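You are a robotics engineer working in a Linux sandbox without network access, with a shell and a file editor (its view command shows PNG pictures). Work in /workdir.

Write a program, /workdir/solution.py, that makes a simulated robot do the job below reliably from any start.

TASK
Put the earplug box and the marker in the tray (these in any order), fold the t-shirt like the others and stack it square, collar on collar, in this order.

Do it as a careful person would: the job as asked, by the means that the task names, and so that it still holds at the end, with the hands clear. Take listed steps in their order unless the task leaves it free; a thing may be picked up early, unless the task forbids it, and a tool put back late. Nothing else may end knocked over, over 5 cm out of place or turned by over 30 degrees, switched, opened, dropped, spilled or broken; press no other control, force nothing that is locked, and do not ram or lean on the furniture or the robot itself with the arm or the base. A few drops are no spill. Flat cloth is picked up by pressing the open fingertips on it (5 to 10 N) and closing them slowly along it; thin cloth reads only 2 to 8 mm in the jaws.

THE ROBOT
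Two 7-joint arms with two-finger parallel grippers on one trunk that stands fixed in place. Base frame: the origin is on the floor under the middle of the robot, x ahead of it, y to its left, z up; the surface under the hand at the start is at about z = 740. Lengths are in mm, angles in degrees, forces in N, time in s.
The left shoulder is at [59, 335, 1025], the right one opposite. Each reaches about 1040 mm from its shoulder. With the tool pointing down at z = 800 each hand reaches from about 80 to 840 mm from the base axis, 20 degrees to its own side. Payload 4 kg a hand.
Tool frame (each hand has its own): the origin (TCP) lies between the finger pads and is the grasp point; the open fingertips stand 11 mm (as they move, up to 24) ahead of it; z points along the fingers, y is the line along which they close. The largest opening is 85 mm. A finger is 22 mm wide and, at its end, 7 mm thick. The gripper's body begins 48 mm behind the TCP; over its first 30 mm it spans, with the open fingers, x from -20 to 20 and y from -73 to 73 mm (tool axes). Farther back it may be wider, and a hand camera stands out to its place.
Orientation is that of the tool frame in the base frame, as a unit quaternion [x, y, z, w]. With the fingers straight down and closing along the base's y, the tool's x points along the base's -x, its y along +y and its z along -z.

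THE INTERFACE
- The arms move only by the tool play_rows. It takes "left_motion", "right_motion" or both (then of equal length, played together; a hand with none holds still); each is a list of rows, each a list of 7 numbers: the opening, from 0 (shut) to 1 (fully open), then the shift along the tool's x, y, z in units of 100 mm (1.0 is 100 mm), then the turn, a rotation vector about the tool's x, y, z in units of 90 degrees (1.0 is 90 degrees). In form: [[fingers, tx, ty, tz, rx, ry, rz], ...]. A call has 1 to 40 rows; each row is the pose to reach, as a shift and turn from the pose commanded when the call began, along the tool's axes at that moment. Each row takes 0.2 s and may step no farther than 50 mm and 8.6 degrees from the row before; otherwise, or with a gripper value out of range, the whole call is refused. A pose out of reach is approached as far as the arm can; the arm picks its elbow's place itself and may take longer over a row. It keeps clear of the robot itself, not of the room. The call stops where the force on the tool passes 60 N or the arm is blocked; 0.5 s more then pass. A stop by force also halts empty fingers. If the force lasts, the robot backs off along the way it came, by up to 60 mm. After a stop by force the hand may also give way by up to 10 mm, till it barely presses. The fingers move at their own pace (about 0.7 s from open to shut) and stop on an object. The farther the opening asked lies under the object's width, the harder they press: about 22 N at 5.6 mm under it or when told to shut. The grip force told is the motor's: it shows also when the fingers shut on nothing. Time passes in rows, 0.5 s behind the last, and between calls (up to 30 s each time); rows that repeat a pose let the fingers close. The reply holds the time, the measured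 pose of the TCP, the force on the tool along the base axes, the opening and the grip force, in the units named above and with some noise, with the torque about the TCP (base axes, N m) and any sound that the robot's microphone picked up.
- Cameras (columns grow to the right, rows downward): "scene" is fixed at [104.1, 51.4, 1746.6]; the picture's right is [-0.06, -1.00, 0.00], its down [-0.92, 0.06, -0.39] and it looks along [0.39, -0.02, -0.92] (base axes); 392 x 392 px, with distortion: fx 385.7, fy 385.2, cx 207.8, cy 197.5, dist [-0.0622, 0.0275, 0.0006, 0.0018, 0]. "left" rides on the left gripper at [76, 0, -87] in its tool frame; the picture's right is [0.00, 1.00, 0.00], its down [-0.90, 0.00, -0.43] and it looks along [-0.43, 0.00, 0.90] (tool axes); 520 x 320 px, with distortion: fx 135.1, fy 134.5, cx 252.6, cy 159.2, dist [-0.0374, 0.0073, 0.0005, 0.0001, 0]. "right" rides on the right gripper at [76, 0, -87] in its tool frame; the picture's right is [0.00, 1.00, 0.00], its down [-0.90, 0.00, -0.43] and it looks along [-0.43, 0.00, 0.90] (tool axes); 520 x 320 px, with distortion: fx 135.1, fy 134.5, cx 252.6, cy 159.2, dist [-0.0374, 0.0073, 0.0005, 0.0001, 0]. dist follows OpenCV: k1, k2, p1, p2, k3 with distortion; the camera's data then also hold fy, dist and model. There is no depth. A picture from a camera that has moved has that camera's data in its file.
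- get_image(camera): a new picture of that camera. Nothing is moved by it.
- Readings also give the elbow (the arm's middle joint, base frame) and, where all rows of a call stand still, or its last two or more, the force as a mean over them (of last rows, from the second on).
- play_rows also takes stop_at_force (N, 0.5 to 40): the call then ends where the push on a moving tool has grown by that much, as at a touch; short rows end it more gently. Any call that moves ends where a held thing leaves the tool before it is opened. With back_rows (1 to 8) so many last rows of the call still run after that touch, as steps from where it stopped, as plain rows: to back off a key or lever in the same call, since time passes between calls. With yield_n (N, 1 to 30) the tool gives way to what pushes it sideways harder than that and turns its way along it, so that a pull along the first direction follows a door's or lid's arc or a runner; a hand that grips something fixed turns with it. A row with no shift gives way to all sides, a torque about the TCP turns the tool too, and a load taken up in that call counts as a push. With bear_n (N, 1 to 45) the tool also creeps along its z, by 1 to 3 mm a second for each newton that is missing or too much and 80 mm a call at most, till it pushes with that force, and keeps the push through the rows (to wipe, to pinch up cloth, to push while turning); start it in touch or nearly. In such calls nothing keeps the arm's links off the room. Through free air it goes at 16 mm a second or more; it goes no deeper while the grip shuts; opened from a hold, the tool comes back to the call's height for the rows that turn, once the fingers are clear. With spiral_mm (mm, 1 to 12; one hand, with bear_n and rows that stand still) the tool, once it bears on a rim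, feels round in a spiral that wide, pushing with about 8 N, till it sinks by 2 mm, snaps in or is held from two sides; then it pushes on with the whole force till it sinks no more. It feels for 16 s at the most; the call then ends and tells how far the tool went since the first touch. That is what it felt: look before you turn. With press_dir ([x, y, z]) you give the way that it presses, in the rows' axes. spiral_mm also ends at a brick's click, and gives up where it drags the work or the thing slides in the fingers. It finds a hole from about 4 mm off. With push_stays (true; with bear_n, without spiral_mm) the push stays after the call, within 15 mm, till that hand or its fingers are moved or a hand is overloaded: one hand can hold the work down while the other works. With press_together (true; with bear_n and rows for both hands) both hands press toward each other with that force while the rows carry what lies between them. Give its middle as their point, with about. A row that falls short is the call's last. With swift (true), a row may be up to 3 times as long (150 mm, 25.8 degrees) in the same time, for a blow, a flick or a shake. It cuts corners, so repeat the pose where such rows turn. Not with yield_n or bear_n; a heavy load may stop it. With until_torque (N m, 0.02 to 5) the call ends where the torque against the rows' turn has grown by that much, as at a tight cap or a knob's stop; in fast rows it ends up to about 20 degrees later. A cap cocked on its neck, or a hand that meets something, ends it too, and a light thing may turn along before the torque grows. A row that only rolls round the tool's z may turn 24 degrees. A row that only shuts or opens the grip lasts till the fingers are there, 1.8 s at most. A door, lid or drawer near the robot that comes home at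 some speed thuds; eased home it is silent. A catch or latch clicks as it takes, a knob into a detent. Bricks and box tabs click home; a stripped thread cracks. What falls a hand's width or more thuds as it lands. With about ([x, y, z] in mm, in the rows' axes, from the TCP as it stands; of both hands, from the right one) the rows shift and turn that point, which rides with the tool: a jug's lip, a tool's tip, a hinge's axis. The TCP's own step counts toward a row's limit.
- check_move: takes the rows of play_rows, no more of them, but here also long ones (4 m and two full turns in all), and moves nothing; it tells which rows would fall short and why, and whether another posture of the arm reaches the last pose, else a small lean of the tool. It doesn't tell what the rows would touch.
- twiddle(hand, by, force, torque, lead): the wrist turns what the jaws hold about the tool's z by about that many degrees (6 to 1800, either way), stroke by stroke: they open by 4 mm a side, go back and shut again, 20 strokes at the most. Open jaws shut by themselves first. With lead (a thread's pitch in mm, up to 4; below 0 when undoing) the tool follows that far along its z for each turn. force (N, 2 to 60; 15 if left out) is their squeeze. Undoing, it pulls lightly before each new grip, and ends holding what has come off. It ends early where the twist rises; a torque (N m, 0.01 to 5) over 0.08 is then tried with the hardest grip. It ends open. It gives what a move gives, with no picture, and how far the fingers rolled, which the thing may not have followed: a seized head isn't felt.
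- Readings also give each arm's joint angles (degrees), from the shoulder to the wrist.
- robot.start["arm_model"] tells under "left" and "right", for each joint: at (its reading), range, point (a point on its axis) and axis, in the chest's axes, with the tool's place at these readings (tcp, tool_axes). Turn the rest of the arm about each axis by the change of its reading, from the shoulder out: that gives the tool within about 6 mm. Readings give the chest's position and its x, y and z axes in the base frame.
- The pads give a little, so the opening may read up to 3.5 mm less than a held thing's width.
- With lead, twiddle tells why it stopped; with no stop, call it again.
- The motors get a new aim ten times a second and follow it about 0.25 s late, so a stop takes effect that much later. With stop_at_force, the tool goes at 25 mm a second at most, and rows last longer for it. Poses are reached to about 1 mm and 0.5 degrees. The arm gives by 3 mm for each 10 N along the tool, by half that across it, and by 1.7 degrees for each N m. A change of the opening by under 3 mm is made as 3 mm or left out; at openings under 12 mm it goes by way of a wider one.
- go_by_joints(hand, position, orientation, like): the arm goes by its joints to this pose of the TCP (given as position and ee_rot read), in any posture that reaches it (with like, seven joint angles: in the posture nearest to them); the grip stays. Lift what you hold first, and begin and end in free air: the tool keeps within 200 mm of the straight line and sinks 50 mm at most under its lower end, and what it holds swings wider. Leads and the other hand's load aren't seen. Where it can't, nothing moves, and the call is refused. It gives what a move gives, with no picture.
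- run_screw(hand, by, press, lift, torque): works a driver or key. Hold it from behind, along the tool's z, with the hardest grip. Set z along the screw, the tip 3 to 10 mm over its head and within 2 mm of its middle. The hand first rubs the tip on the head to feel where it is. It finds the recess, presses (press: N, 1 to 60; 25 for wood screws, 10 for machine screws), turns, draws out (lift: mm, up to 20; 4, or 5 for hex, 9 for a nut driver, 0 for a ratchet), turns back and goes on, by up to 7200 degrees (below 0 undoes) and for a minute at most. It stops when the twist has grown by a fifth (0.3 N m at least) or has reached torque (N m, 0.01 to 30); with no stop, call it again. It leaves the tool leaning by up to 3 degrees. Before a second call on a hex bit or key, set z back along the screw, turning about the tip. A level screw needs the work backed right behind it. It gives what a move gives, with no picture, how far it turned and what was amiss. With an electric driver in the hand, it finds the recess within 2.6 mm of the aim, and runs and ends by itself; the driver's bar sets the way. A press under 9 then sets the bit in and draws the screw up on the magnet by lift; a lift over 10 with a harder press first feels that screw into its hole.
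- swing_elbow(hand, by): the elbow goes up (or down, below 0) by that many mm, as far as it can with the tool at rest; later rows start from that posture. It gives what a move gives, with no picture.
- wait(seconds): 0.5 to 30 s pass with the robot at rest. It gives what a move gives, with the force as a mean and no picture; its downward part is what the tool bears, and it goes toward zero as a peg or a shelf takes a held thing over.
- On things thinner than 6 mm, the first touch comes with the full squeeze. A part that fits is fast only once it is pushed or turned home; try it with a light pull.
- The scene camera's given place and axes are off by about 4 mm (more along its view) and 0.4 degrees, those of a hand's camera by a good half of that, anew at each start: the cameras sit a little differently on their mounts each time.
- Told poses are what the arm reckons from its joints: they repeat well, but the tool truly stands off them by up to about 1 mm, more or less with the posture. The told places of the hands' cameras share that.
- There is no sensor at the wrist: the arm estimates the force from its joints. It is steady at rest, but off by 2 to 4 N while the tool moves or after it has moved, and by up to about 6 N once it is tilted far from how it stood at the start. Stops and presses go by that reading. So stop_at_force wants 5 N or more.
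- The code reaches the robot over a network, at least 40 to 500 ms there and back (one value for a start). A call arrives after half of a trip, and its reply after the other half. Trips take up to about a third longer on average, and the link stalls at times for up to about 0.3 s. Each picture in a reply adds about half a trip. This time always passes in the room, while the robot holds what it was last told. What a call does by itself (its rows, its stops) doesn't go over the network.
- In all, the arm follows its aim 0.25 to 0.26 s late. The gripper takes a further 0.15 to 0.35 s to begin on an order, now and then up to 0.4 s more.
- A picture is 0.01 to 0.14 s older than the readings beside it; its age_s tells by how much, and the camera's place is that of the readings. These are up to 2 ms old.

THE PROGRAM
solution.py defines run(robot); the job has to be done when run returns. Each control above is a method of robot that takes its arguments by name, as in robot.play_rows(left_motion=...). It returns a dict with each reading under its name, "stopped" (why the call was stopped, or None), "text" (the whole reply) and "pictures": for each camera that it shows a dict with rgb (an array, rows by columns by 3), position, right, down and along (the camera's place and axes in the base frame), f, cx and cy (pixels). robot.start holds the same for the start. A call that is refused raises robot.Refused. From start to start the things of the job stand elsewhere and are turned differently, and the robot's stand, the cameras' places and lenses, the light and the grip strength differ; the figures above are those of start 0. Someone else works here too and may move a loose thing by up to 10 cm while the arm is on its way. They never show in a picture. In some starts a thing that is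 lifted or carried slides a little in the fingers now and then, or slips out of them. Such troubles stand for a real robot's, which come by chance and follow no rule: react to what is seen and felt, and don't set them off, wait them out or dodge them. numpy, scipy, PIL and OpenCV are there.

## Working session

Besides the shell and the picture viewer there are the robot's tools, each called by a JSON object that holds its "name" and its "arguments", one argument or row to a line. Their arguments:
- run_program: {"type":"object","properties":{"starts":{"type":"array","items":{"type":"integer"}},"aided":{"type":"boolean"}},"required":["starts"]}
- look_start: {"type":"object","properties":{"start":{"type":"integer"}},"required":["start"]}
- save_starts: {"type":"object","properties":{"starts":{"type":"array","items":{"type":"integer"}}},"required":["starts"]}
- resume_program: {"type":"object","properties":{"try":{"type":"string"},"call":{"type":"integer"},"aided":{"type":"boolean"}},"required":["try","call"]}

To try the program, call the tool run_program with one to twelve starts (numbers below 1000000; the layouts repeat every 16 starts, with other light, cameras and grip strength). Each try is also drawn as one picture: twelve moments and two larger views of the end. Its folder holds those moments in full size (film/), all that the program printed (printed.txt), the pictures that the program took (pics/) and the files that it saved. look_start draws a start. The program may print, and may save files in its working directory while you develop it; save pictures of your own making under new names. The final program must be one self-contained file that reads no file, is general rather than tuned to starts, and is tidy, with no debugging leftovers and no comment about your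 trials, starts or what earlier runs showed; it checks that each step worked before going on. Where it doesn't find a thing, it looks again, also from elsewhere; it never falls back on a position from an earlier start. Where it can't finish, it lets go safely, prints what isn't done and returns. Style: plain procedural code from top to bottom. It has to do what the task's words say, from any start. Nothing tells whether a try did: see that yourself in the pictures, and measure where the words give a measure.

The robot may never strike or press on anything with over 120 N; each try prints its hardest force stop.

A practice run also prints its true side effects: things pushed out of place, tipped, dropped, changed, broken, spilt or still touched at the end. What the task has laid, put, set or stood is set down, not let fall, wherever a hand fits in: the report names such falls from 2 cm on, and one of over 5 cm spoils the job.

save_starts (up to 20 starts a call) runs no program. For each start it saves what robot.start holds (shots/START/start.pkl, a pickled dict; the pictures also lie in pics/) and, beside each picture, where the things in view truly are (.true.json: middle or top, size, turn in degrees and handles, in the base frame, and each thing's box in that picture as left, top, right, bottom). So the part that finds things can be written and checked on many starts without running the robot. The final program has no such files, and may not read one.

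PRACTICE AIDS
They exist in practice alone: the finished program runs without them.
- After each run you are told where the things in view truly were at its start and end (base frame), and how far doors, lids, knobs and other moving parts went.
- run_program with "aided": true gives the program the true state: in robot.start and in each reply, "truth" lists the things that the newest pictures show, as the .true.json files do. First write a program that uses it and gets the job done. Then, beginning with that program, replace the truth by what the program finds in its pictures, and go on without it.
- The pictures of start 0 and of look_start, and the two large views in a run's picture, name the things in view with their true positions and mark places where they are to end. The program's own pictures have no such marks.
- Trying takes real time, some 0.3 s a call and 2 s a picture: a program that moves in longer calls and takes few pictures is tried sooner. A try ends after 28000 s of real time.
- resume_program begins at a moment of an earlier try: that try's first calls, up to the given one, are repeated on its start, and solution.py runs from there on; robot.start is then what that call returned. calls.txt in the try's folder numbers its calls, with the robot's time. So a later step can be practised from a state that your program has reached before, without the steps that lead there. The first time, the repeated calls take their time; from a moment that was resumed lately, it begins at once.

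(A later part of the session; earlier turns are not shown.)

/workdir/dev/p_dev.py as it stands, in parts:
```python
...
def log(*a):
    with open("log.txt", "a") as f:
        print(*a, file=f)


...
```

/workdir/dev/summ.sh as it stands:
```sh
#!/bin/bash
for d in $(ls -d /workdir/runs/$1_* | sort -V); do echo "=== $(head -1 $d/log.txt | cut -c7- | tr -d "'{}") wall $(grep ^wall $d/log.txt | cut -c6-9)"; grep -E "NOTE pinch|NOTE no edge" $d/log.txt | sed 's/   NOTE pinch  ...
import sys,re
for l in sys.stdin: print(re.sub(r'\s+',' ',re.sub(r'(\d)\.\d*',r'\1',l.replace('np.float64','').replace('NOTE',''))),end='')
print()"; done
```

View /tmp/s.png

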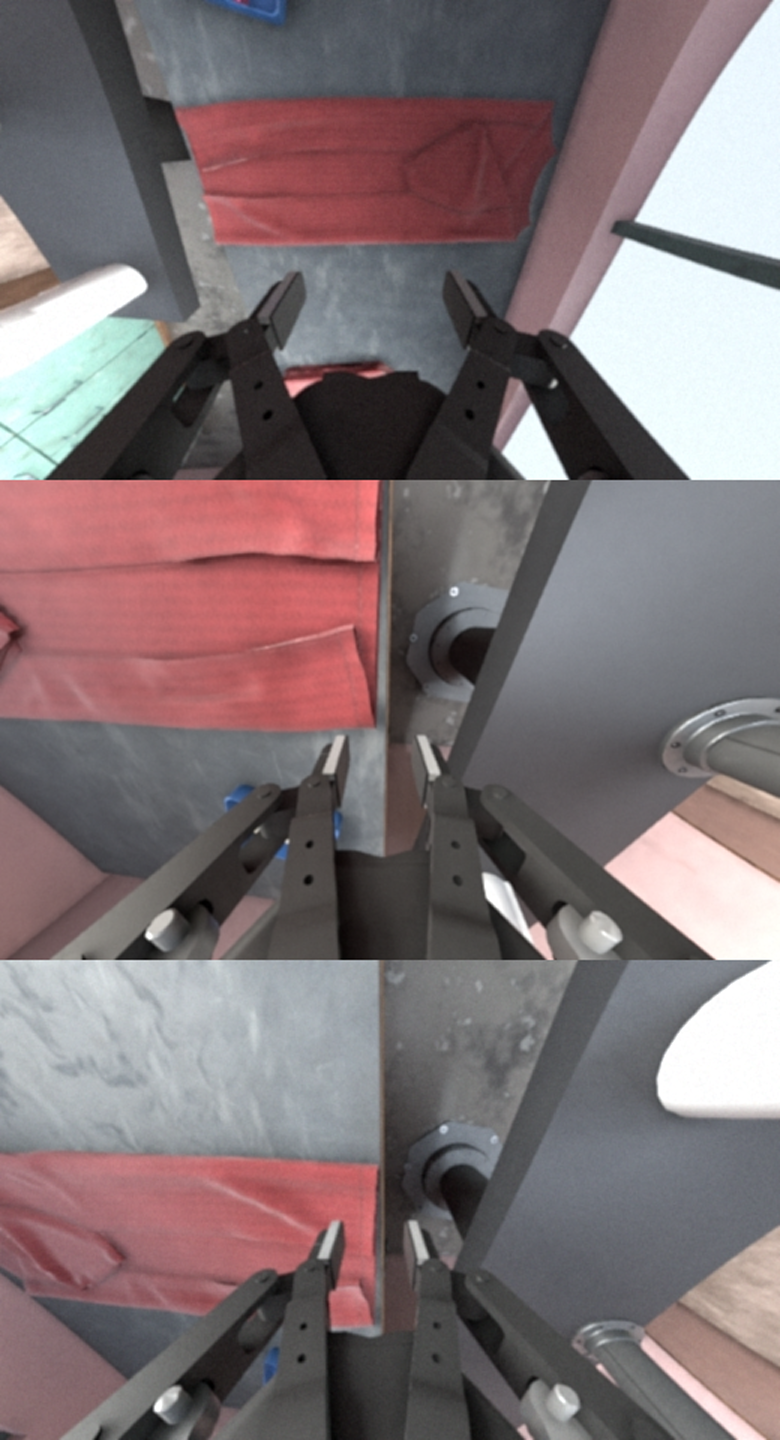

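```bash
cd /workdir; for s in 214 202; do echo == $s; awk '/park_left/{exit} {print}' runs/016_start$s/log.txt | grep -E "locate|hover|let_go" | cut -c1-170; done; echo; for d in runs/016_*; do echo -n "$d "; python3 - $d <<'F'
import re,sys,numpy as np
t=open(sys.argv[1]+'/log.txt').read()
g=lambda n:np.array(eval(re.search(r'locate '+n+r' (\[.*?\])',t)[1]))
a,b,c=g('flat shirt'),g('shirt with one side folded'),g('shirt with both sides folded')
u=np.array([np.cos(np.radians(a[2])),np.sin(np.radians(a[2]))]);v=np.array([-u[1],u[0]])
print(a,[(round((p[:2]-a[:2])@u,1),round((p[:2]-a[:2])@v),round(p[2]-a[2],1)) for p in (b,c)])
F
done; dev/summ.sh 016
```

```text
== 214
   locate tray [380.2, 294.4, 12.5] 0.95 [386.0, 297.0, 755.0] -77.0
   locate earplug box [345.8, 99.4, -90.0] 0.84 [352.0, 100.0, 751.0] -91.0
   locate marker [453.1, 94.9, -14.8] 0.90 [457.0, 96.0, 749.0] -16.0
#6 fill_tray/put_in_tray/hover t=12 real 1 n=2  | l [346, 99, 814, -180, 0, 0] F[-1, 1, 1] w72.3 e[247, 263, 1396]
#7 p007_hover_left top 746.0 neck [1003.0, -124.0]
   locate earplug box None 0.55 [352.0, 100.0, 751.0] -91.0
#8 fill_tray/let_go t=14 real 2 n=3  | l [346, 100, 900, -180, 0, 0] F[0, 0, -1] w72.3 e[191, 296, 1423] | r [520, -480, 1030, 130, 0, 0] F[2, 1, 0] w85.1 e[207, -473, 13
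   locate tray [380.0, 294.5, 12.3] 0.95 [386.0, 297.0, 755.0] -77.0
   locate earplug box [345.8, 99.6, -90.0] 0.83 [352.0, 100.0, 751.0] -91.0
   locate marker [453.0, 95.0, -15.0] 0.87 [457.0, 96.0, 749.0] -16.0
#12 fill_tray/put_in_tray/hover t=21 real 2 n=2  | l [345, 99, 815, -180, 0, 0] F[1, -1, 2] w73.3 e[248, 265, 1396]
#13 p013_hover_left top 746.0 neck [1003.0, -124.0]
   locate earplug box None 0.55 [352.0, 100.0, 751.0] -91.0
#14 fill_tray/let_go t=23 real 1 n=3  | l [345, 99, 901, -180, 0, 0] F[0, 1, 0] w73.3 e[193, 300, 1423] | r [521, -480, 1030, 130, 0, 0] F[2, 1, 0] w85.1 e[207, -473, 139
   locate tray [380.2, 294.6, 12.6] 0.96 [386.0, 297.0, 755.0] -77.0
   locate earplug box [345.9, 99.5, -89.8] 0.84 [352.0, 100.0, 751.0] -91.0
   locate marker [453.5, 95.1, -14.8] 0.88 [457.0, 96.0, 749.0] -16.0
#18 fill_tray/put_in_tray/hover t=29 real 1 n=2  | l [454, 94, 815, -195, 0, 0] F[0, 0, 0] w35.5 e[306, 272, 1361]
#19 p019_hover_left top 746.0 neck [1003.0, -124.0]
   locate marker [455.2, 96.3, -15.3] 0.89 [457.0, 96.0, 749.0] -16.0
#24 fill_tray/put_in_tray/hover t=38 real 3 n=7  | l [375, 317, 789, -167, 0, 0] F[2, 0, -1] w17.6 e[243, 371, 1401]
#25 p025_hover_left top 746.0 neck [1003.0, -124.0]
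   locate tray [382.4, 296.9, 13.9] 0.78 [386.0, 297.0, 755.0] -77.0
   locate tray [380.0, 294.2, 12.4] 0.95 [386.0, 297.0, 755.0] -77.0
   locate earplug box [345.8, 99.1, 88.6] 0.85 [352.0, 100.0, 751.0] -91.0
   locate marker [373.6, 320.3, 14.1] 0.92 [377.0, 318.0, 753.0] 14.0
#33 fill_tray/put_in_tray/hover t=53 real 2 n=2  | l [346, 98, 815, -91, 0, 0] F[-1, 1, 1] w57.3 e[226, 240, 1401]
#34 p034_hover_left top 746.0 neck [1003.0, -124.0]
   locate earplug box [351.3, 99.1, -92.3] 0.92 [352.0, 100.0, 751.0] -91.0
#39 fill_tray/put_in_tray/hover t=62 real 5 n=10  | l [382, 279, 787, -167, 0, 0] F[0, 0, 2] w38.7 e[265, 394, 1387]
#40 p040_hover_left top 746.0 neck [1003.0, -124.0]
   locate tray [382.2, 295.7, 11.8] 0.74 [386.0, 297.0, 755.0] -77.0
   locate tray [380.9, 290.9, 11.9] 0.95 [387.0, 294.0, 755.0] -77.0
   locate earplug box [382.7, 278.3, 10.8] 0.89 [388.0, 277.0, 755.0] -168.0
   locate marker [369.6, 335.0, 12.1] 0.90 [374.0, 334.0, 753.0] 13.0
== 202
   locate tray [398.8, 273.3, -22.3] 0.92 [401.0, 279.0, 755.0] -112.0
   locate earplug box [386.9, 88.0, -54.7] 0.85 [388.0, 90.0, 751.0] -55.0
   locate marker [604.7, 122.0, -5.0] 0.87 [602.0, 123.0, 749.0] -6.0
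#5 fill_tray/put_in_tray/hover t=11 real 1 n=2  | l [387, 87, 815, -145, 0, 0] F[-1, 2, 0] w72.3 e[283, 275, 1378]
#6 p006_hover_left top 746.0 neck [1003.0, -173.0]
   locate earplug box [383.8, 88.1, -58.6] 0.56 [388.0, 90.0, 751.0] -55.0
#11 fill_tray/put_in_tray/hover t=21 real 3 n=5  | l [388, 251, 787, -112, 0, 0] F[-3, -3, 0] w54.1 e[264, 343, 1392]
#12 p012_hover_left top 746.0 neck [1003.0, -173.0]
   locate tray None 0.55 [401.0, 279.0, 755.0] -112.0
#13 fill_tray/let_go t=23 real 2 n=1  | l [389, 251, 787, -112, 0, 0] F[-3, -3, 0] w54.1 e[264, 342, 1392]
#14 fill_tray/let_go t=26 real 4 n=1 stopped in row 1 (left hand): the force on the tool changed by as much as was asked; the commanded pose now lies on the row's line, a
#15 fill_tray/let_go t=27 real 2 n=1  | l [389, 251, 749, -112, 0, 0] F[-2, 0, 1] w66.7 e[299, 328, 1371]
#16 fill_tray/let_go t=30 real 3 n=6  | l [389, 252, 900, -112, 0, 0] F[-3, 0, 0] w66.7 e[170, 357, 1430] | r [520, -480, 1030, 130, 0, 0] F[0, 0, 0] w85.1 e[214, -423, 1
   locate tray [398.9, 273.8, -22.0] 0.90 [401.0, 279.0, 755.0] -112.0
   locate earplug box [391.5, 252.0, -21.6] 0.90 [391.0, 254.0, 755.0] -21.0
   locate marker [604.0, 122.1, -4.9] 0.87 [602.0, 123.0, 749.0] -6.0
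#20 fill_tray/put_in_tray/hover t=39 real 2 n=2  | l [604, 122, 816, -185, 0, 0] F[-4, 0, 1] w36.3 e[396, 320, 1278]
#21 p021_hover_left top 746.0 neck [1003.0, -173.0]
   locate marker [603.1, 122.8, -5.1] 0.87 [602.0, 123.0, 749.0] -6.0
#26 fill_tray/put_in_tray/hover t=51 real 8 n=20  | l [409, 296, 785, -22, 0, 0] F[-2, -1, -2] w17.5 e[258, 304, 1395]
#27 p027_hover_left top 746.0 neck [1003.0, -173.0]
   locate tray [398.4, 284.4, -21.4] 0.70 [401.0, 279.0, 755.0] -112.0
#28 fill_tray/put_in_tray/hover t=53 real 2 n=1  | l [407, 305, 786, -22, 0, 0] F[-3, -1, -1] w17.5 e[258, 309, 1396]
#29 p029_hover_left top 746.0 neck [1003.0, -173.0]
   locate tray [398.5, 285.6, -22.2] 0.78 [401.0, 279.0, 755.0] -112.0
   locate tray [400.2, 277.0, -22.0] 0.89 [402.0, 283.0, 755.0] -112.0
   locate earplug box [392.6, 255.5, -21.0] 0.91 [392.0, 258.0, 755.0] -21.0
   locate marker [412.1, 306.4, -21.5] 0.92 [410.0, 310.0, 753.0] 158.0

runs/016_start200 [ 320.  -284.3    9. ] [(np.float64(-6.8), 213, np.float64(-0.6)), (np.float64(-9.7), 213, np.float64(-0.2))]
runs/016_start201 [ 328.7 -281.1    8.9] [(np.float64(4.5), 212, np.float64(-3.5)), (np.float64(6.1), 210, np.float64(-4.1))]
runs/016_start202 [ 327.2 -279.7    8.9] [(np.float64(-1.3), 214, np.float64(0.1)), (np.float64(-3.8), 212, np.float64(0.4))]
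runs/016_start203 [ 326.5 -279.     8.8] [(np.float64(-0.7), 216, np.float64(-0.5)), (np.float64(-3.4), 218, np.float64(0.1))]
runs/016_start204 [ 326.1 -278.1    8.9] [(np.float64(-3.9), 220, np.float64(-0.3)), (np.float64(-5.3), 222, np.float64(-0.3))]
runs/016_start205 [ 326.3 -284.7    8.7] [(np.float64(-1.4), 218, np.float64(-0.2)), (np.float64(-4.1), 217, np.float64(-0.7))]
runs/016_start206 [ 326.5 -279.1    8.9] [(np.float64(-3.8), 215, np.float64(0.1)), (np.float64(-4.8), 215, np.float64(0.3))]
runs/016_start207 [ 326.1 -277.7    8.7] [(np.float64(-5.8), 202, np.float64(-0.3)), (np.float64(-7.7), 211, np.float64(-0.1))]
runs/016_start208 [ 381.9 -278.2    8.7] [(np.float64(-1.1), 203, np.float64(0.0)), (np.float64(-2.2), 208, np.float64(0.3))]
runs/016_start210 [ 327.3 -227.1    8.8] [(np.float64(-4.8), 179, np.float64(0.1)), (np.float64(-7.4), 185, np.float64(0.3))]
runs/016_start211 [ 319.2 -275.2    8.5] [(np.float64(-0.6), 206, np.float64(-0.1)), (np.float64(-2.9), 214, np.float64(-0.6))]
runs/016_start214 [ 324.9 -229.5    9. ] [(np.float64(-3.3), 186, np.float64(-0.6)), (np.float64(-6.1), 185, np.float64(-0.1))]
=== 200  wall 1522
Lsleeve 2 [15 1] Rside 2.4 [-0 4];Rside 5.6 [0 -0];Lside 6 [-0 -0];Rsleeve 2.7 [4 -7];
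746 746 762 762 764  strip [277 -74 8] {'left': (124), 'right': (-130)} [134 137] 
=== 201 packet: bite: 30, z1: 17, stroke1: 50 wall 2679
Lsleeve 2.7 [4 3] Rside 5.3 [0 -3];Lside 5.3 [0 -4];Rsleeve 3.4 [10 13];Lhem 6.8 [6 -0] Rhem 8 [4 0];Lpacket 7.2 [-0 2];Rpacket 5.3 [0 -9];
746 746 764 764 768 785 785 785 785 785 837 837 837  strip [302 -72 4] {'left': (131), 'right': (-133)} [134 143]  packet [577 -55 4] [150 149] -181 184 
=== 202 z3: 12, arc: 0.55 wall 3503
Lsleeve 1.7 [2 2] Rside 5.9 [0 -1];Lsleeve 2.3 [3 -5];Lside 5.6 [-0 -1];Rsleeve 2 [4 -8];Lhem 6.3 [6 0] Rhem 8.2 [4 -0];Lpacket 6.3 [-0 9];Rpacket 6.9 [0 0];
746 746 763 763 763 780 780 780 780 780 818 817 817  strip [291 -73 9] {'left': (134), 'right': (-126)} [136 141]  packet [561 -38 10] [149 139] -182 189 
=== 203 packet: bite: 30, most: 10, z3: 12, at_cuff: 30 wall 3018
Lsleeve 2.4 [0 -1] Rside 4.1 [0 -1];Lside 5.6 [-0 -6];Rsleeve 2.4 [-3 -5];Lhem 8.8 [6 0] Rhem 6.8 [5 -0];Lpacket 8 [0 1];Rpacket 6.5 [0 0];
746 746 764 764 775 780 780 780 780 780 780 820 819 819  strip [289 -64 9 ] {'left': (126), 'right': (-128)} [132 140]  packet [566 -17 5 ] [143 135] -180 188 
=== 204 smooth: ((0, 60, 90, 19), (-90, 0, 180, 19)), z1: 17, stroke1: 50, z2: 14 wall 3675
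Lsleeve 2.4 [2 1] Rside 3.5 [0 -2];Lside 4.8 [-0 -6];Rsleeve 4 [3 -11];Lhem 4 [11 -0] Rhem 4.5 [6 -0];Lpacket 6.7 [-0 3];Rpacket 8.3 [-1 -4];
746 746 761 761 763 785 785 785 785 785 842 840 840  strip [286 -59 8] {'left': (127), 'right': (-127)} [132 138]  packet [578 -17 9] [142 131] -178 187 
=== 205 waist: 124, at_cuff: 30, z1: 17, stroke1: 50 wall 2934
Lsleeve 2 [-3 5] Rside 5.2 [-0 5];Lside 5.2 [0 7];Rsleeve 2 [4 6];Lhem 6.8 [12 -0] Rhem 7.5 [11 -0];Lpacket 8.1 [0 12];Rpacket 6.4 [0 3];
746 746 761 761 764 783 783 783 783 783 820 821 821  strip [289 -69 7] {'left': (125), 'right': (-124)} [128 148]  packet [562 -41 7] [141 146] -181 186 
=== 206 skew: 14, arc: 0.55, sleeve: bite: 26 wall 3034
Lsleeve 2 [4 -1] Rside 3.2 [0 -3];Lside 4.9 [-0 -6];Rsleeve 2 [2 -14];Lhem 8.1 [8 -0] Rhem 6.4 [2 -0];Lpacket 8.7 [0 5];Rpacket 8.1 [-0 -4];
746 746 762 762 765 783 783 783 783 783 816 817 816  strip [288 -68 9] {'left': (131), 'right': (-127)} [135 140]  packet [555 -27 9] [142 135] -180 190 
=== 207 stretch: 9, sleeve: bite: 26, spread: 5 wall 3407
Lsleeve 2.1 [1 2] Rside 5.2 [0 -3];Lside 4 [-0 -3];Rsleeve 2.1 [4 -9];Lhem 6.7 [11 -1] Rhem 7.6 [1 -0];Lpacket 8 [0 6];Rpacket 8 [-1 -8];
746 746 765 765 768 780 780 780 780 780 780 815 815 815  strip [287 -74 9] {'left': (134), 'right': (-127)} [136 152]  packet [577 -19 1] [149 146] -180 193 
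=== 208 nu: 18, fu: 65, cuff_in: -2 wall 3507
Lsleeve 2.2 [-0 3] Rside 5.8 [0 -4];Lside 4.7 [-0 -5];Rsleeve 2.2 [1 -10];Lhem 6.8 [1 -0] Rhem 7.6 [-6 0];Lpacket 8.3 [0 18];Rpacket 6.8 [-2 11];
746 746 761 761 765 778 778 778 778 777 777 819 819 819  strip [348 -75 9] {'left': (133), 'right': (-125)} [135 139]  packet [616 -43 8] [144 147] -180 187 
=== 210 pull: 10, over: 12, cuff_in: 14 wall 3272
Lsleeve 1.7 [4 2] Rside 5.4 [0 -1];Lsleeve 2 [3 -9];Lside 5.4 [-0 -0];Rsleeve 2.4 [5 -10];Lhem 6.8 [14 -0] Rhem 8.5 [10 -1];Lpacket 6.8 [0 11];Rpacket 8.2 [0 1];
746 746 760 760 762 781 781 781 781 781 817 817 817  strip [291 -46 9] {'left': (132), 'right': (-128)} [135 143]  packet [573 -5 7] [146 141] -180 186 
=== 211 packet: bite: 34, most: 0, hem: most: 0, sleeve: most: 0 wall 2981
Lsleeve 2.7 [5 1] Rside 4.2 [0 -4];Lside 5.3 [0 -10];Rsleeve 1.5 [15 -9];Rsleeve 3 [12 6];Lhem 4.9 [12 0] Rhem 7.2 [14 -1];Lpacket 6.8 [0 14];Rpacket 7.2 [0 7];
746 746 761 761 766 783 783 783 783 783 869 866 866  strip [284 -63 7] {'left': (131), 'right': (-129)} [135 143]  packet [559 -29 8] [147 143] -181 191 
=== 214 bow: 35, stretch: 0, hem: bite: 30 wall 3634
Lsleeve 1.6 [7 1] Rside 5.1 [-0 0];Lsleeve 1.9 [4 -10];Lside 5.1 [-0 -4];Rsleeve 1.9 [5 -11];Rsleeve 1.9 [5 -2];Lhem 5.1 [11 -0] Rhem 6.1 [7 -1];Lpacket 6.7 [0 7];Rpacket 8 [-0 -1];
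746 746 760 760 764 780 780 780 780 780 820 820 820  strip [290 -49 9] {'left': (128), 'right': (-125)} [134 140]  packet [560 -4 7] [144 138] -180 185 
```

```bash
cd /workdir; python3 dev/grid.py 016 6 survey 4 230,1030,-290,230,2.0 748
```

```text
(no output)
```

View /tmp/s.png

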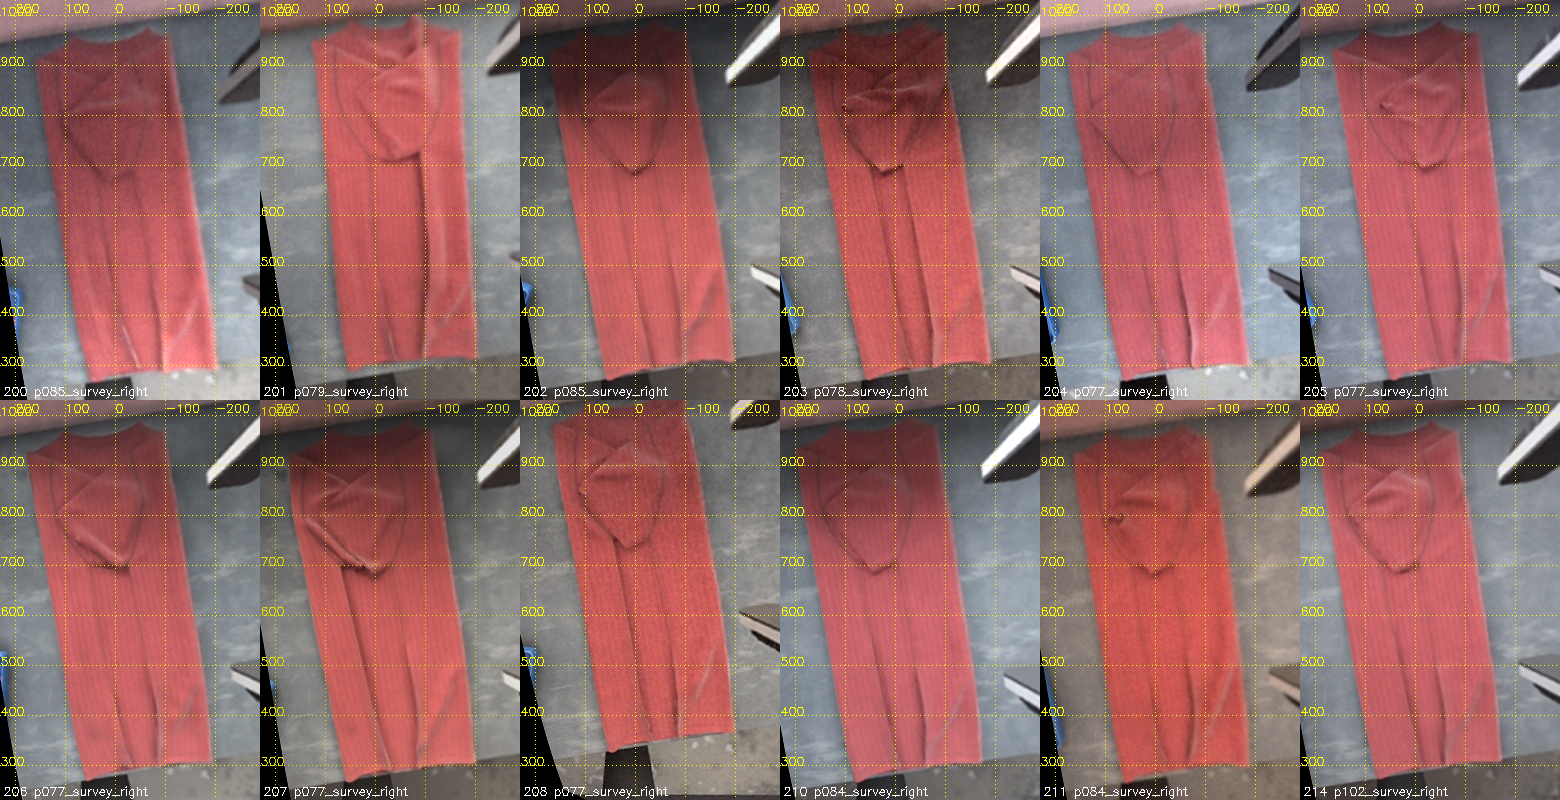

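```bash
cd /workdir; python3 dev/frame.py 016 6 survey 5 755 1.4
```

```text
(no output)
```

View /tmp/s.png

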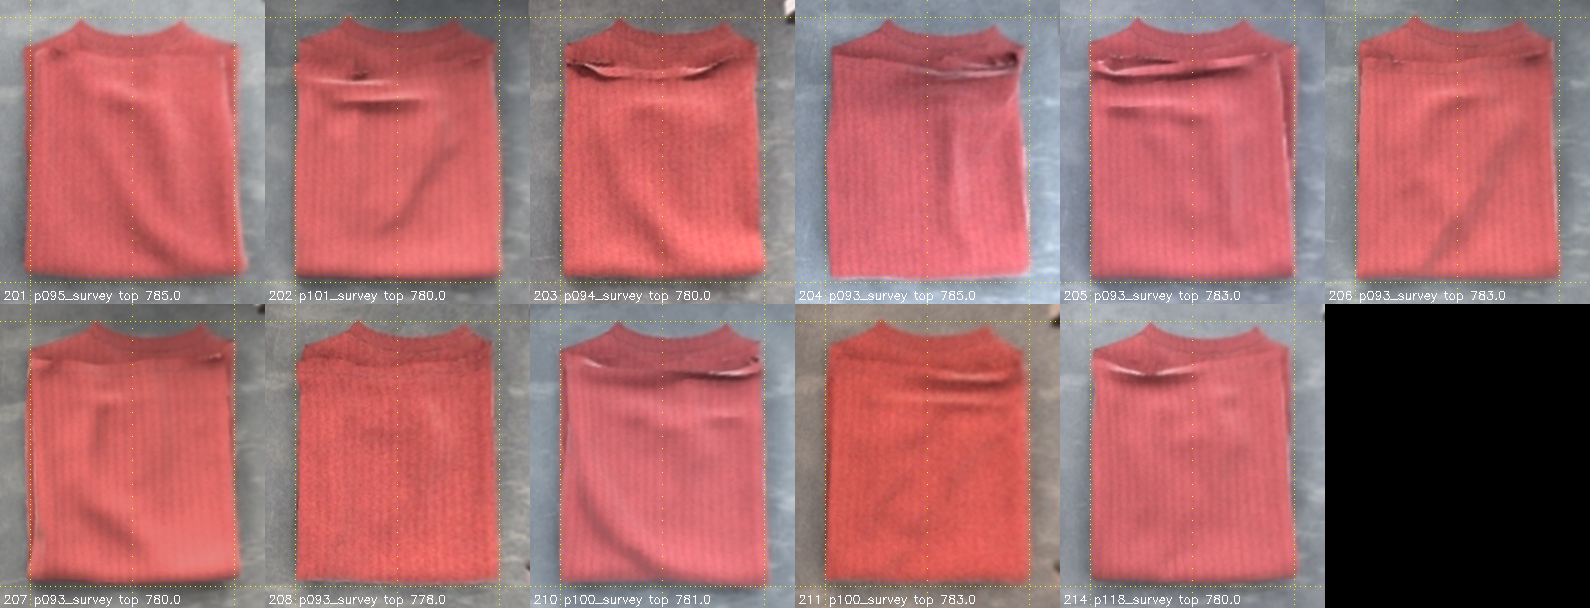

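```bash
cd /workdir; python3 dev/grid.py 016 4 sideL 0 raw60,460,0,200 1.0
```

```text
(no output)
```

View /tmp/s.png

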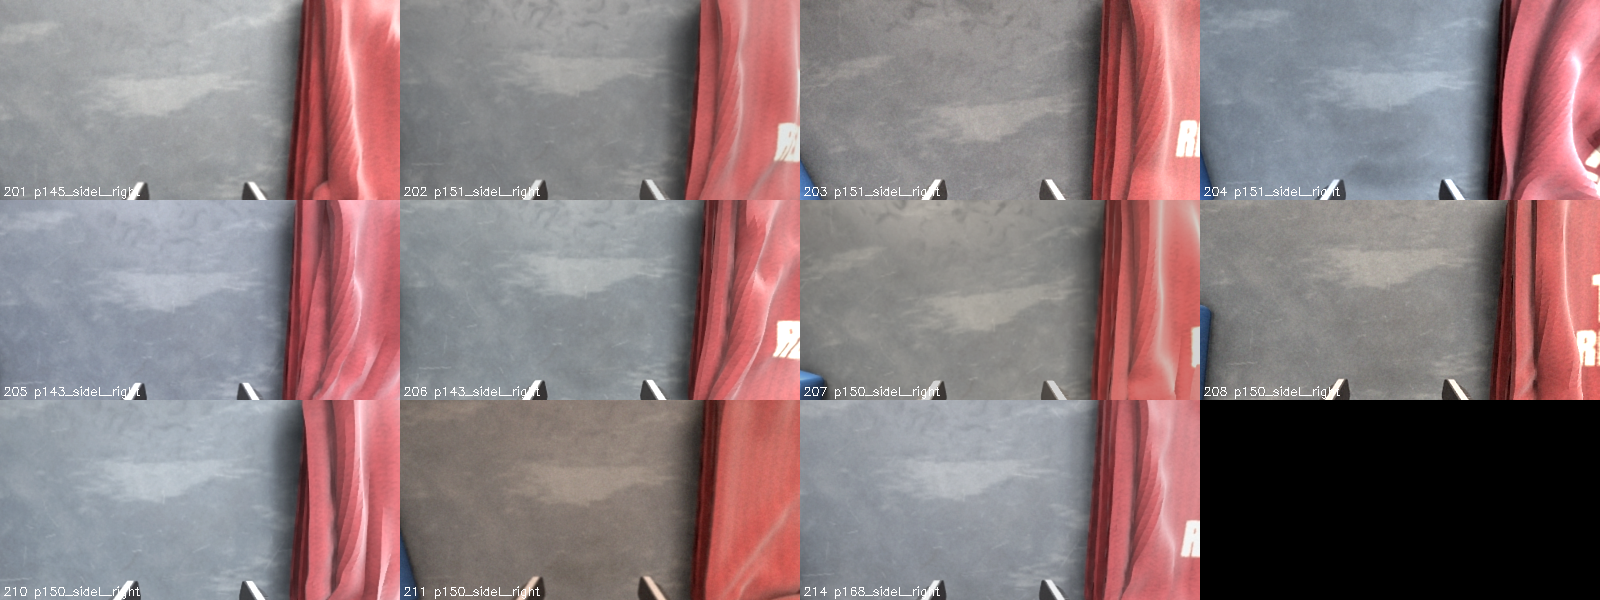

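View /workdir/runs/016_start202/film.png

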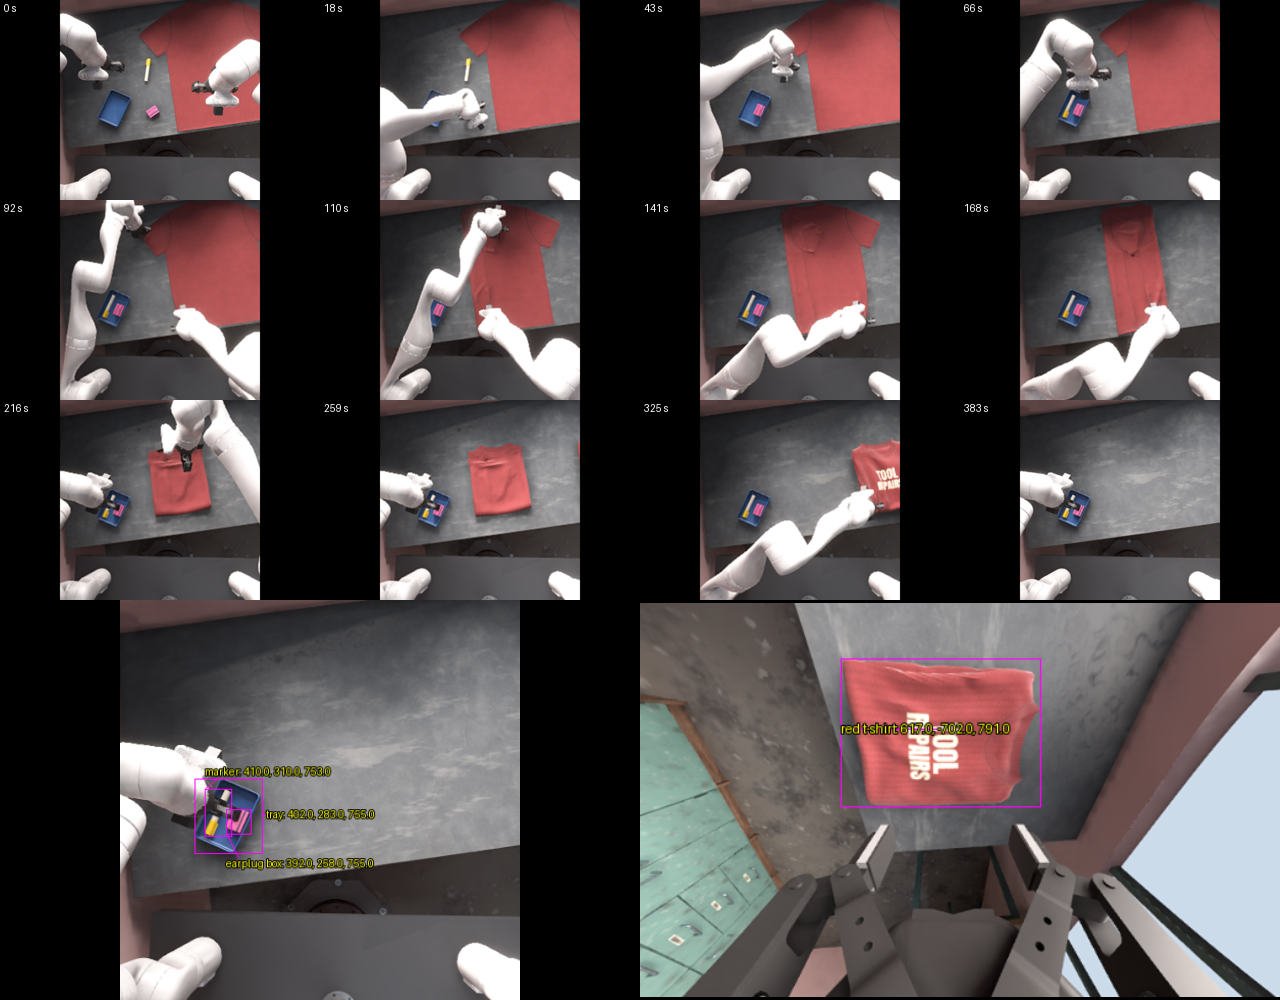

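```bash
cd /workdir; cat dev/vis.py | head -40; python3 - <<'F'
import cv2,numpy as np
fs=['runs/016_start214/p007_hover_left.png','runs/016_start202/p006_hover_left.png','runs/016_start200/p006_hover_left.png','runs/016_start202/p012_hover_left.png','runs/016_start201/p012_hover_left.png','runs/016_start201/p027_hover_left.png']
a=[cv2.resize(cv2.imread(f)[0:220,130:380],None,fx=2,fy=2,interpolation=cv2.INTER_CUBIC) for f in fs]
cv2.imwrite('/tmp/s2.png',np.vstack([np.hstack(a[:3]),np.hstack(a[3:])]))
F
```

```text
import numpy as np, cv2, json, pickle
def load(path):
    d=json.load(open(path.replace('.png','.json')))
    d={k:(np.array(v) if isinstance(v,list) else v) for k,v in d.items()}
    d['rgb']=cv2.imread(path)[:,:,::-1].copy()
    return d
def project(p,P):
    Q=P-p['position']
    z=Q@p['along']; zz=np.maximum(z,1e-3)
    x=Q@p['right']/zz; y=Q@p['down']/zz
    k1,k2,p1,p2,k3=p['dist']; r2=x*x+y*y
    g=1+k1*r2+k2*r2*r2+k3*r2**3
    xd=x*g+2*p1*x*y+p2*(r2+2*x*x); yd=y*g+p1*(r2+2*y*y)+2*p2*x*y
    u=p['f']*xd+p['cx']; v=p['fy']*yd+p['cy']
    bad=(z<1)|(r2>6)
    return np.where(bad,-99,u),np.where(bad,-99,v)
def ortho(p,z=742,x0=150,x1=1200,y0=-1150,y1=550,s=1.5,grid=True):
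    xs=np.arange(x1,x0,-s); ys=np.arange(y1,y0,-s)
    X,Y=np.meshgrid(xs,ys,indexing='ij')
    u,v=project(p,np.stack([X,Y,np.full_like(X,z,dtype=float)],-1))
    im=cv2.remap(p['rgb'][:,:,::-1].copy(),u.astype('f4'),v.astype('f4'),cv2.INTER_CUBIC)
    if grid:
        for x in range(int(np.ceil(x0/100))*100,int(x1),100):
            r=int((x1-x)/s); im[r:r+1,::4]=(0,255,255); cv2.putText(im,str(x),(0,r),0,0.4,(0,255,255))
        for y in range(int(np.ceil(y0/100))*100,int(y1),100):
            c=int((y1-y)/s); im[::4,c:c+1]=(0,255,255); cv2.putText(im,str(y),(c,12),0,0.4,(0,255,255))
    return im
```

View /tmp/s2.png

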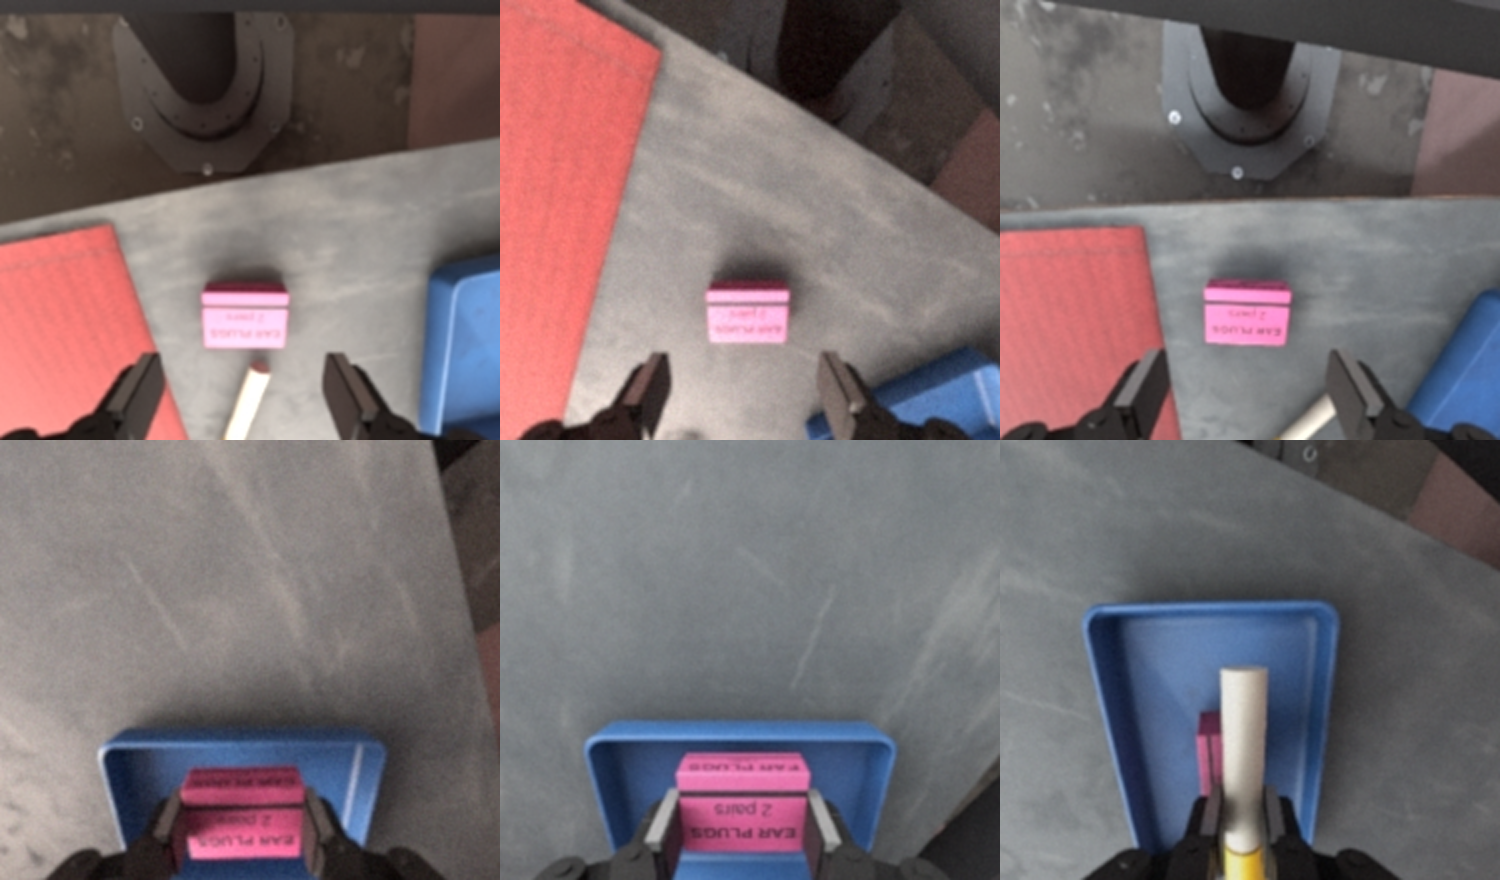

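```bash
cd /workdir; python3 - <<'F'
import cv2,numpy as np
for f,(c,r) in (('runs/016_start214/p007_hover_left.png',(252,163)),('runs/016_start202/p006_hover_left.png',(254,162))):
    im=cv2.GaussianBlur(cv2.imread(f)[:,:,::-1].astype('f4'),(0,0),.6)
    print(im[r-4:r+10:2,c-15:c+16:10].round().astype(int).reshape(7,-1))
F
python3 dev/frame.py 016 4 laid_ 0 795 1.1 202,203,206,207,208,210,214,205
```

```text
[[255 211 245 252 196 228 254 206 240 254 215 251]
 [255 214 248 255 214 247 255 215 249 255 218 253]
 [255 212 246 255 216 248 255 217 250 255 217 249]
 [251 195 224 251 201 229 255 212 242 252 203 229]
 [250 195 222 252 206 232 254 209 237 253 202 228]
 [254 215 244 255 221 249 255 219 249 254 215 245]
 [255 222 250 255 225 252 255 223 251 255 223 252]]
[[255 207 242 254 181 217 254 180 221 255 188 234]
 [255 206 239 255 198 236 255 191 233 255 185 227]
 [253 196 226 253 189 225 254 185 226 248 173 209]
 [244 178 205 248 180 212 247 169 204 230 152 186]
 [250 195 220 253 193 228 252 180 214 248 169 207]
 [254 212 240 254 204 236 255 196 233 255 189 228]
 [249 214 231 245 201 222 242 194 218 242 190 216]]
```

View /tmp/s.png

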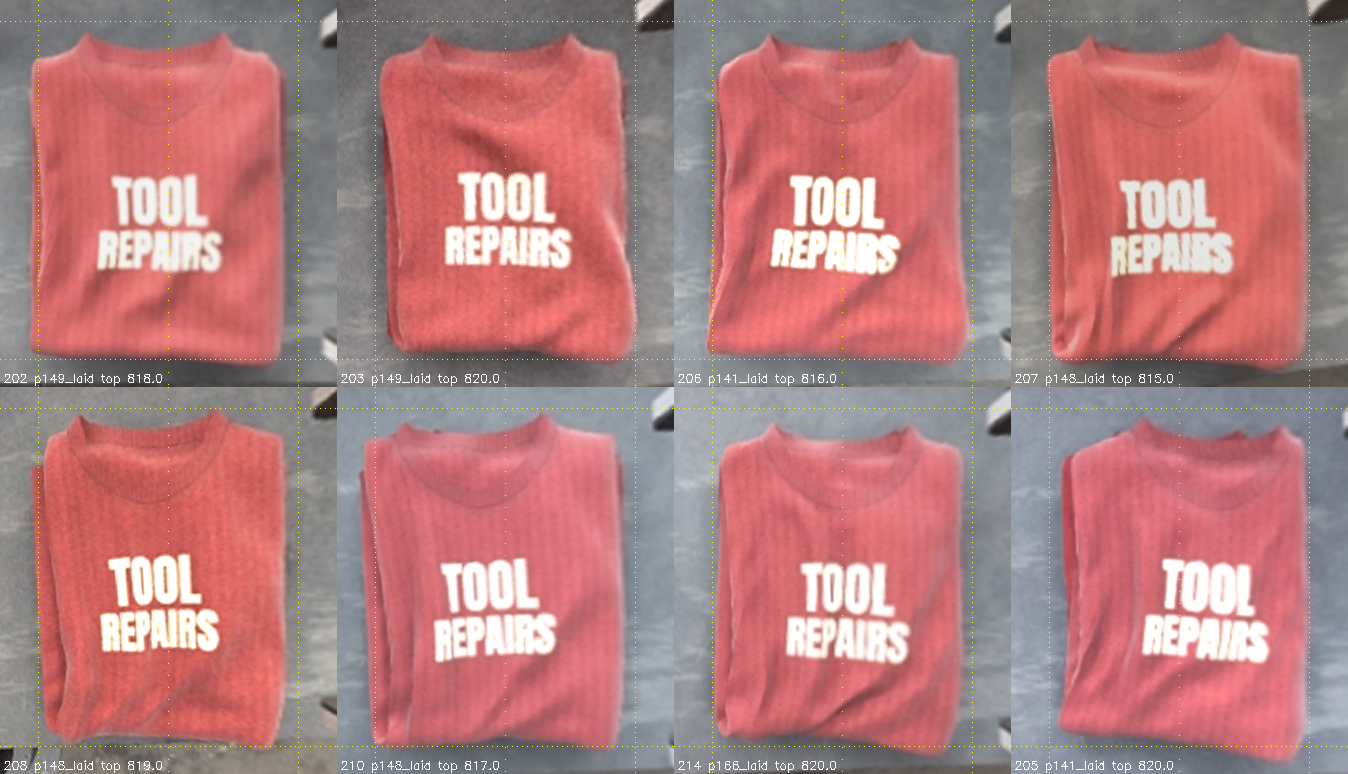

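```bash
cd /workdir; ls runs | sed 's/_.*//' | sort | uniq -c | tr '\n' ' '; echo; cat runs/*/log.txt 2>/dev/null | grep -oE "stopped[^|]*|!!.*" | sed -E 's/[0-9.-]+/N/g; s/\[.*//' | sort | uniq -c | sort -rn | head -20; cat runs/*/printed.txt | sed -E 's/[0-9.-]+/N/g' | cut -c1-100| sort | uniq -c | sort -rn | head -20; python3 dev/frame.py 016 4 survey,laid_ 6 779 1.4 202,203
```

```text
      1 002       1 003       2 004       8 005       8 006      10 007       2 008       9 009      10 011       6 012       4 013      12 014      12 016 
     36 !! right hand out of reach, approached as far as the arm can: row N (row N: joint N at its end (N is at the shoulder); short by N mm and N degrees) 
     22 !! stops so far: N, the hardest at N N 
     20 stopped in row N (left hand): the force on the tool changed by as much as was asked; the commanded pose now lies on the row's line, as far along as the tool got 
     20 !! left hand out of reach, approached as far as the arm can: row N (row N: the arm would meet the other arm; short by N mm and N degrees) 
     12 !! left hand out of reach, approached as far as the arm can: row N (row N: joint N at its end (N is at the shoulder); short by N mm and N degrees) 
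     11 !! right hand out of reach, approached as far as the arm can: row N (row N: the arm would meet the other arm; short by N mm and N degrees) 
      4 !! stops so far: N 
      4 !! hardest press of base, trunk or arm so far: N N 
      2 stopped in row N (left hand): the held thing left the tool; the commanded pose is now the measured one 
      2 !! the left upper arm leant on something, up to N N 
      2 !! the left forearm leant on something, up to N N 
      1 stopped in row N (right hand): the force on the tool passed its limit at N N (the readings are from after the stop) (hand on the other arm); the commanded pose is now the measured one 
      1 stopped in row N (left hand): the arm was blocked (upper arm on something outside); the commanded pose is now the measured one 
      1 stopped in row N (left hand): the arm was blocked (forearm on something outside); the commanded pose is now the measured one 
      1 !! left hand out of reach, approached as far as the arm can: row N (row N: joint N, N, N at its end (N is at the shoulder); short by N mm and N degrees) 
     20 #N t=N real N n=N  | l [N, N, N, N, N, N] e[N, N, N] F[N, N, N] wN | r [N, N, N, N, N, N] e[N, N, N]
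     20 #N t=N real N n=N  | l [N, N, N, N, N, N] e[N, N, N] F[N, N, N] wN
     15 DoneN
     14 #N   truth {'centre': [N, N, N], 'corners': [[N, N, N], [N, N, N], [N, N, N], [N, N, N]], 'top_z': N
      9 Trying again: the tray was lost from sightN
      9 Not done: the tNshirt is not folded and stackedN
      8 crash
      8 Traceback (most recent call last):
      8 Refused: row N steps farther than a row can; nothing moved
      8 #N t=N real N n=N  | r [N, N, N, N, N, N] e[N, N, N] F[N, N, N] wN | l [N, N, N, N, N, N] e[N, N, N]
      8   File "solutionNpy", line N, in side_fold
      8   File "solutionNpy", line N, in run
      8   File "solutionNpy", line N, in play
      8   File "<frozen runpy>", line N, in _run_module_as_main
      8   File "<frozen runpy>", line N, in _run_code
      8     ~~~~~~~~~^^^^^^^^^^^^^^^^^^
      8     ~~~~^^^^^^^
```

```bash
cd /workdir; python3 dev/grid.py 016 4 flip1_right,flip2_right,pinch_right 0,-1 raw 0.75 211,202
```

```text
(no output)
```

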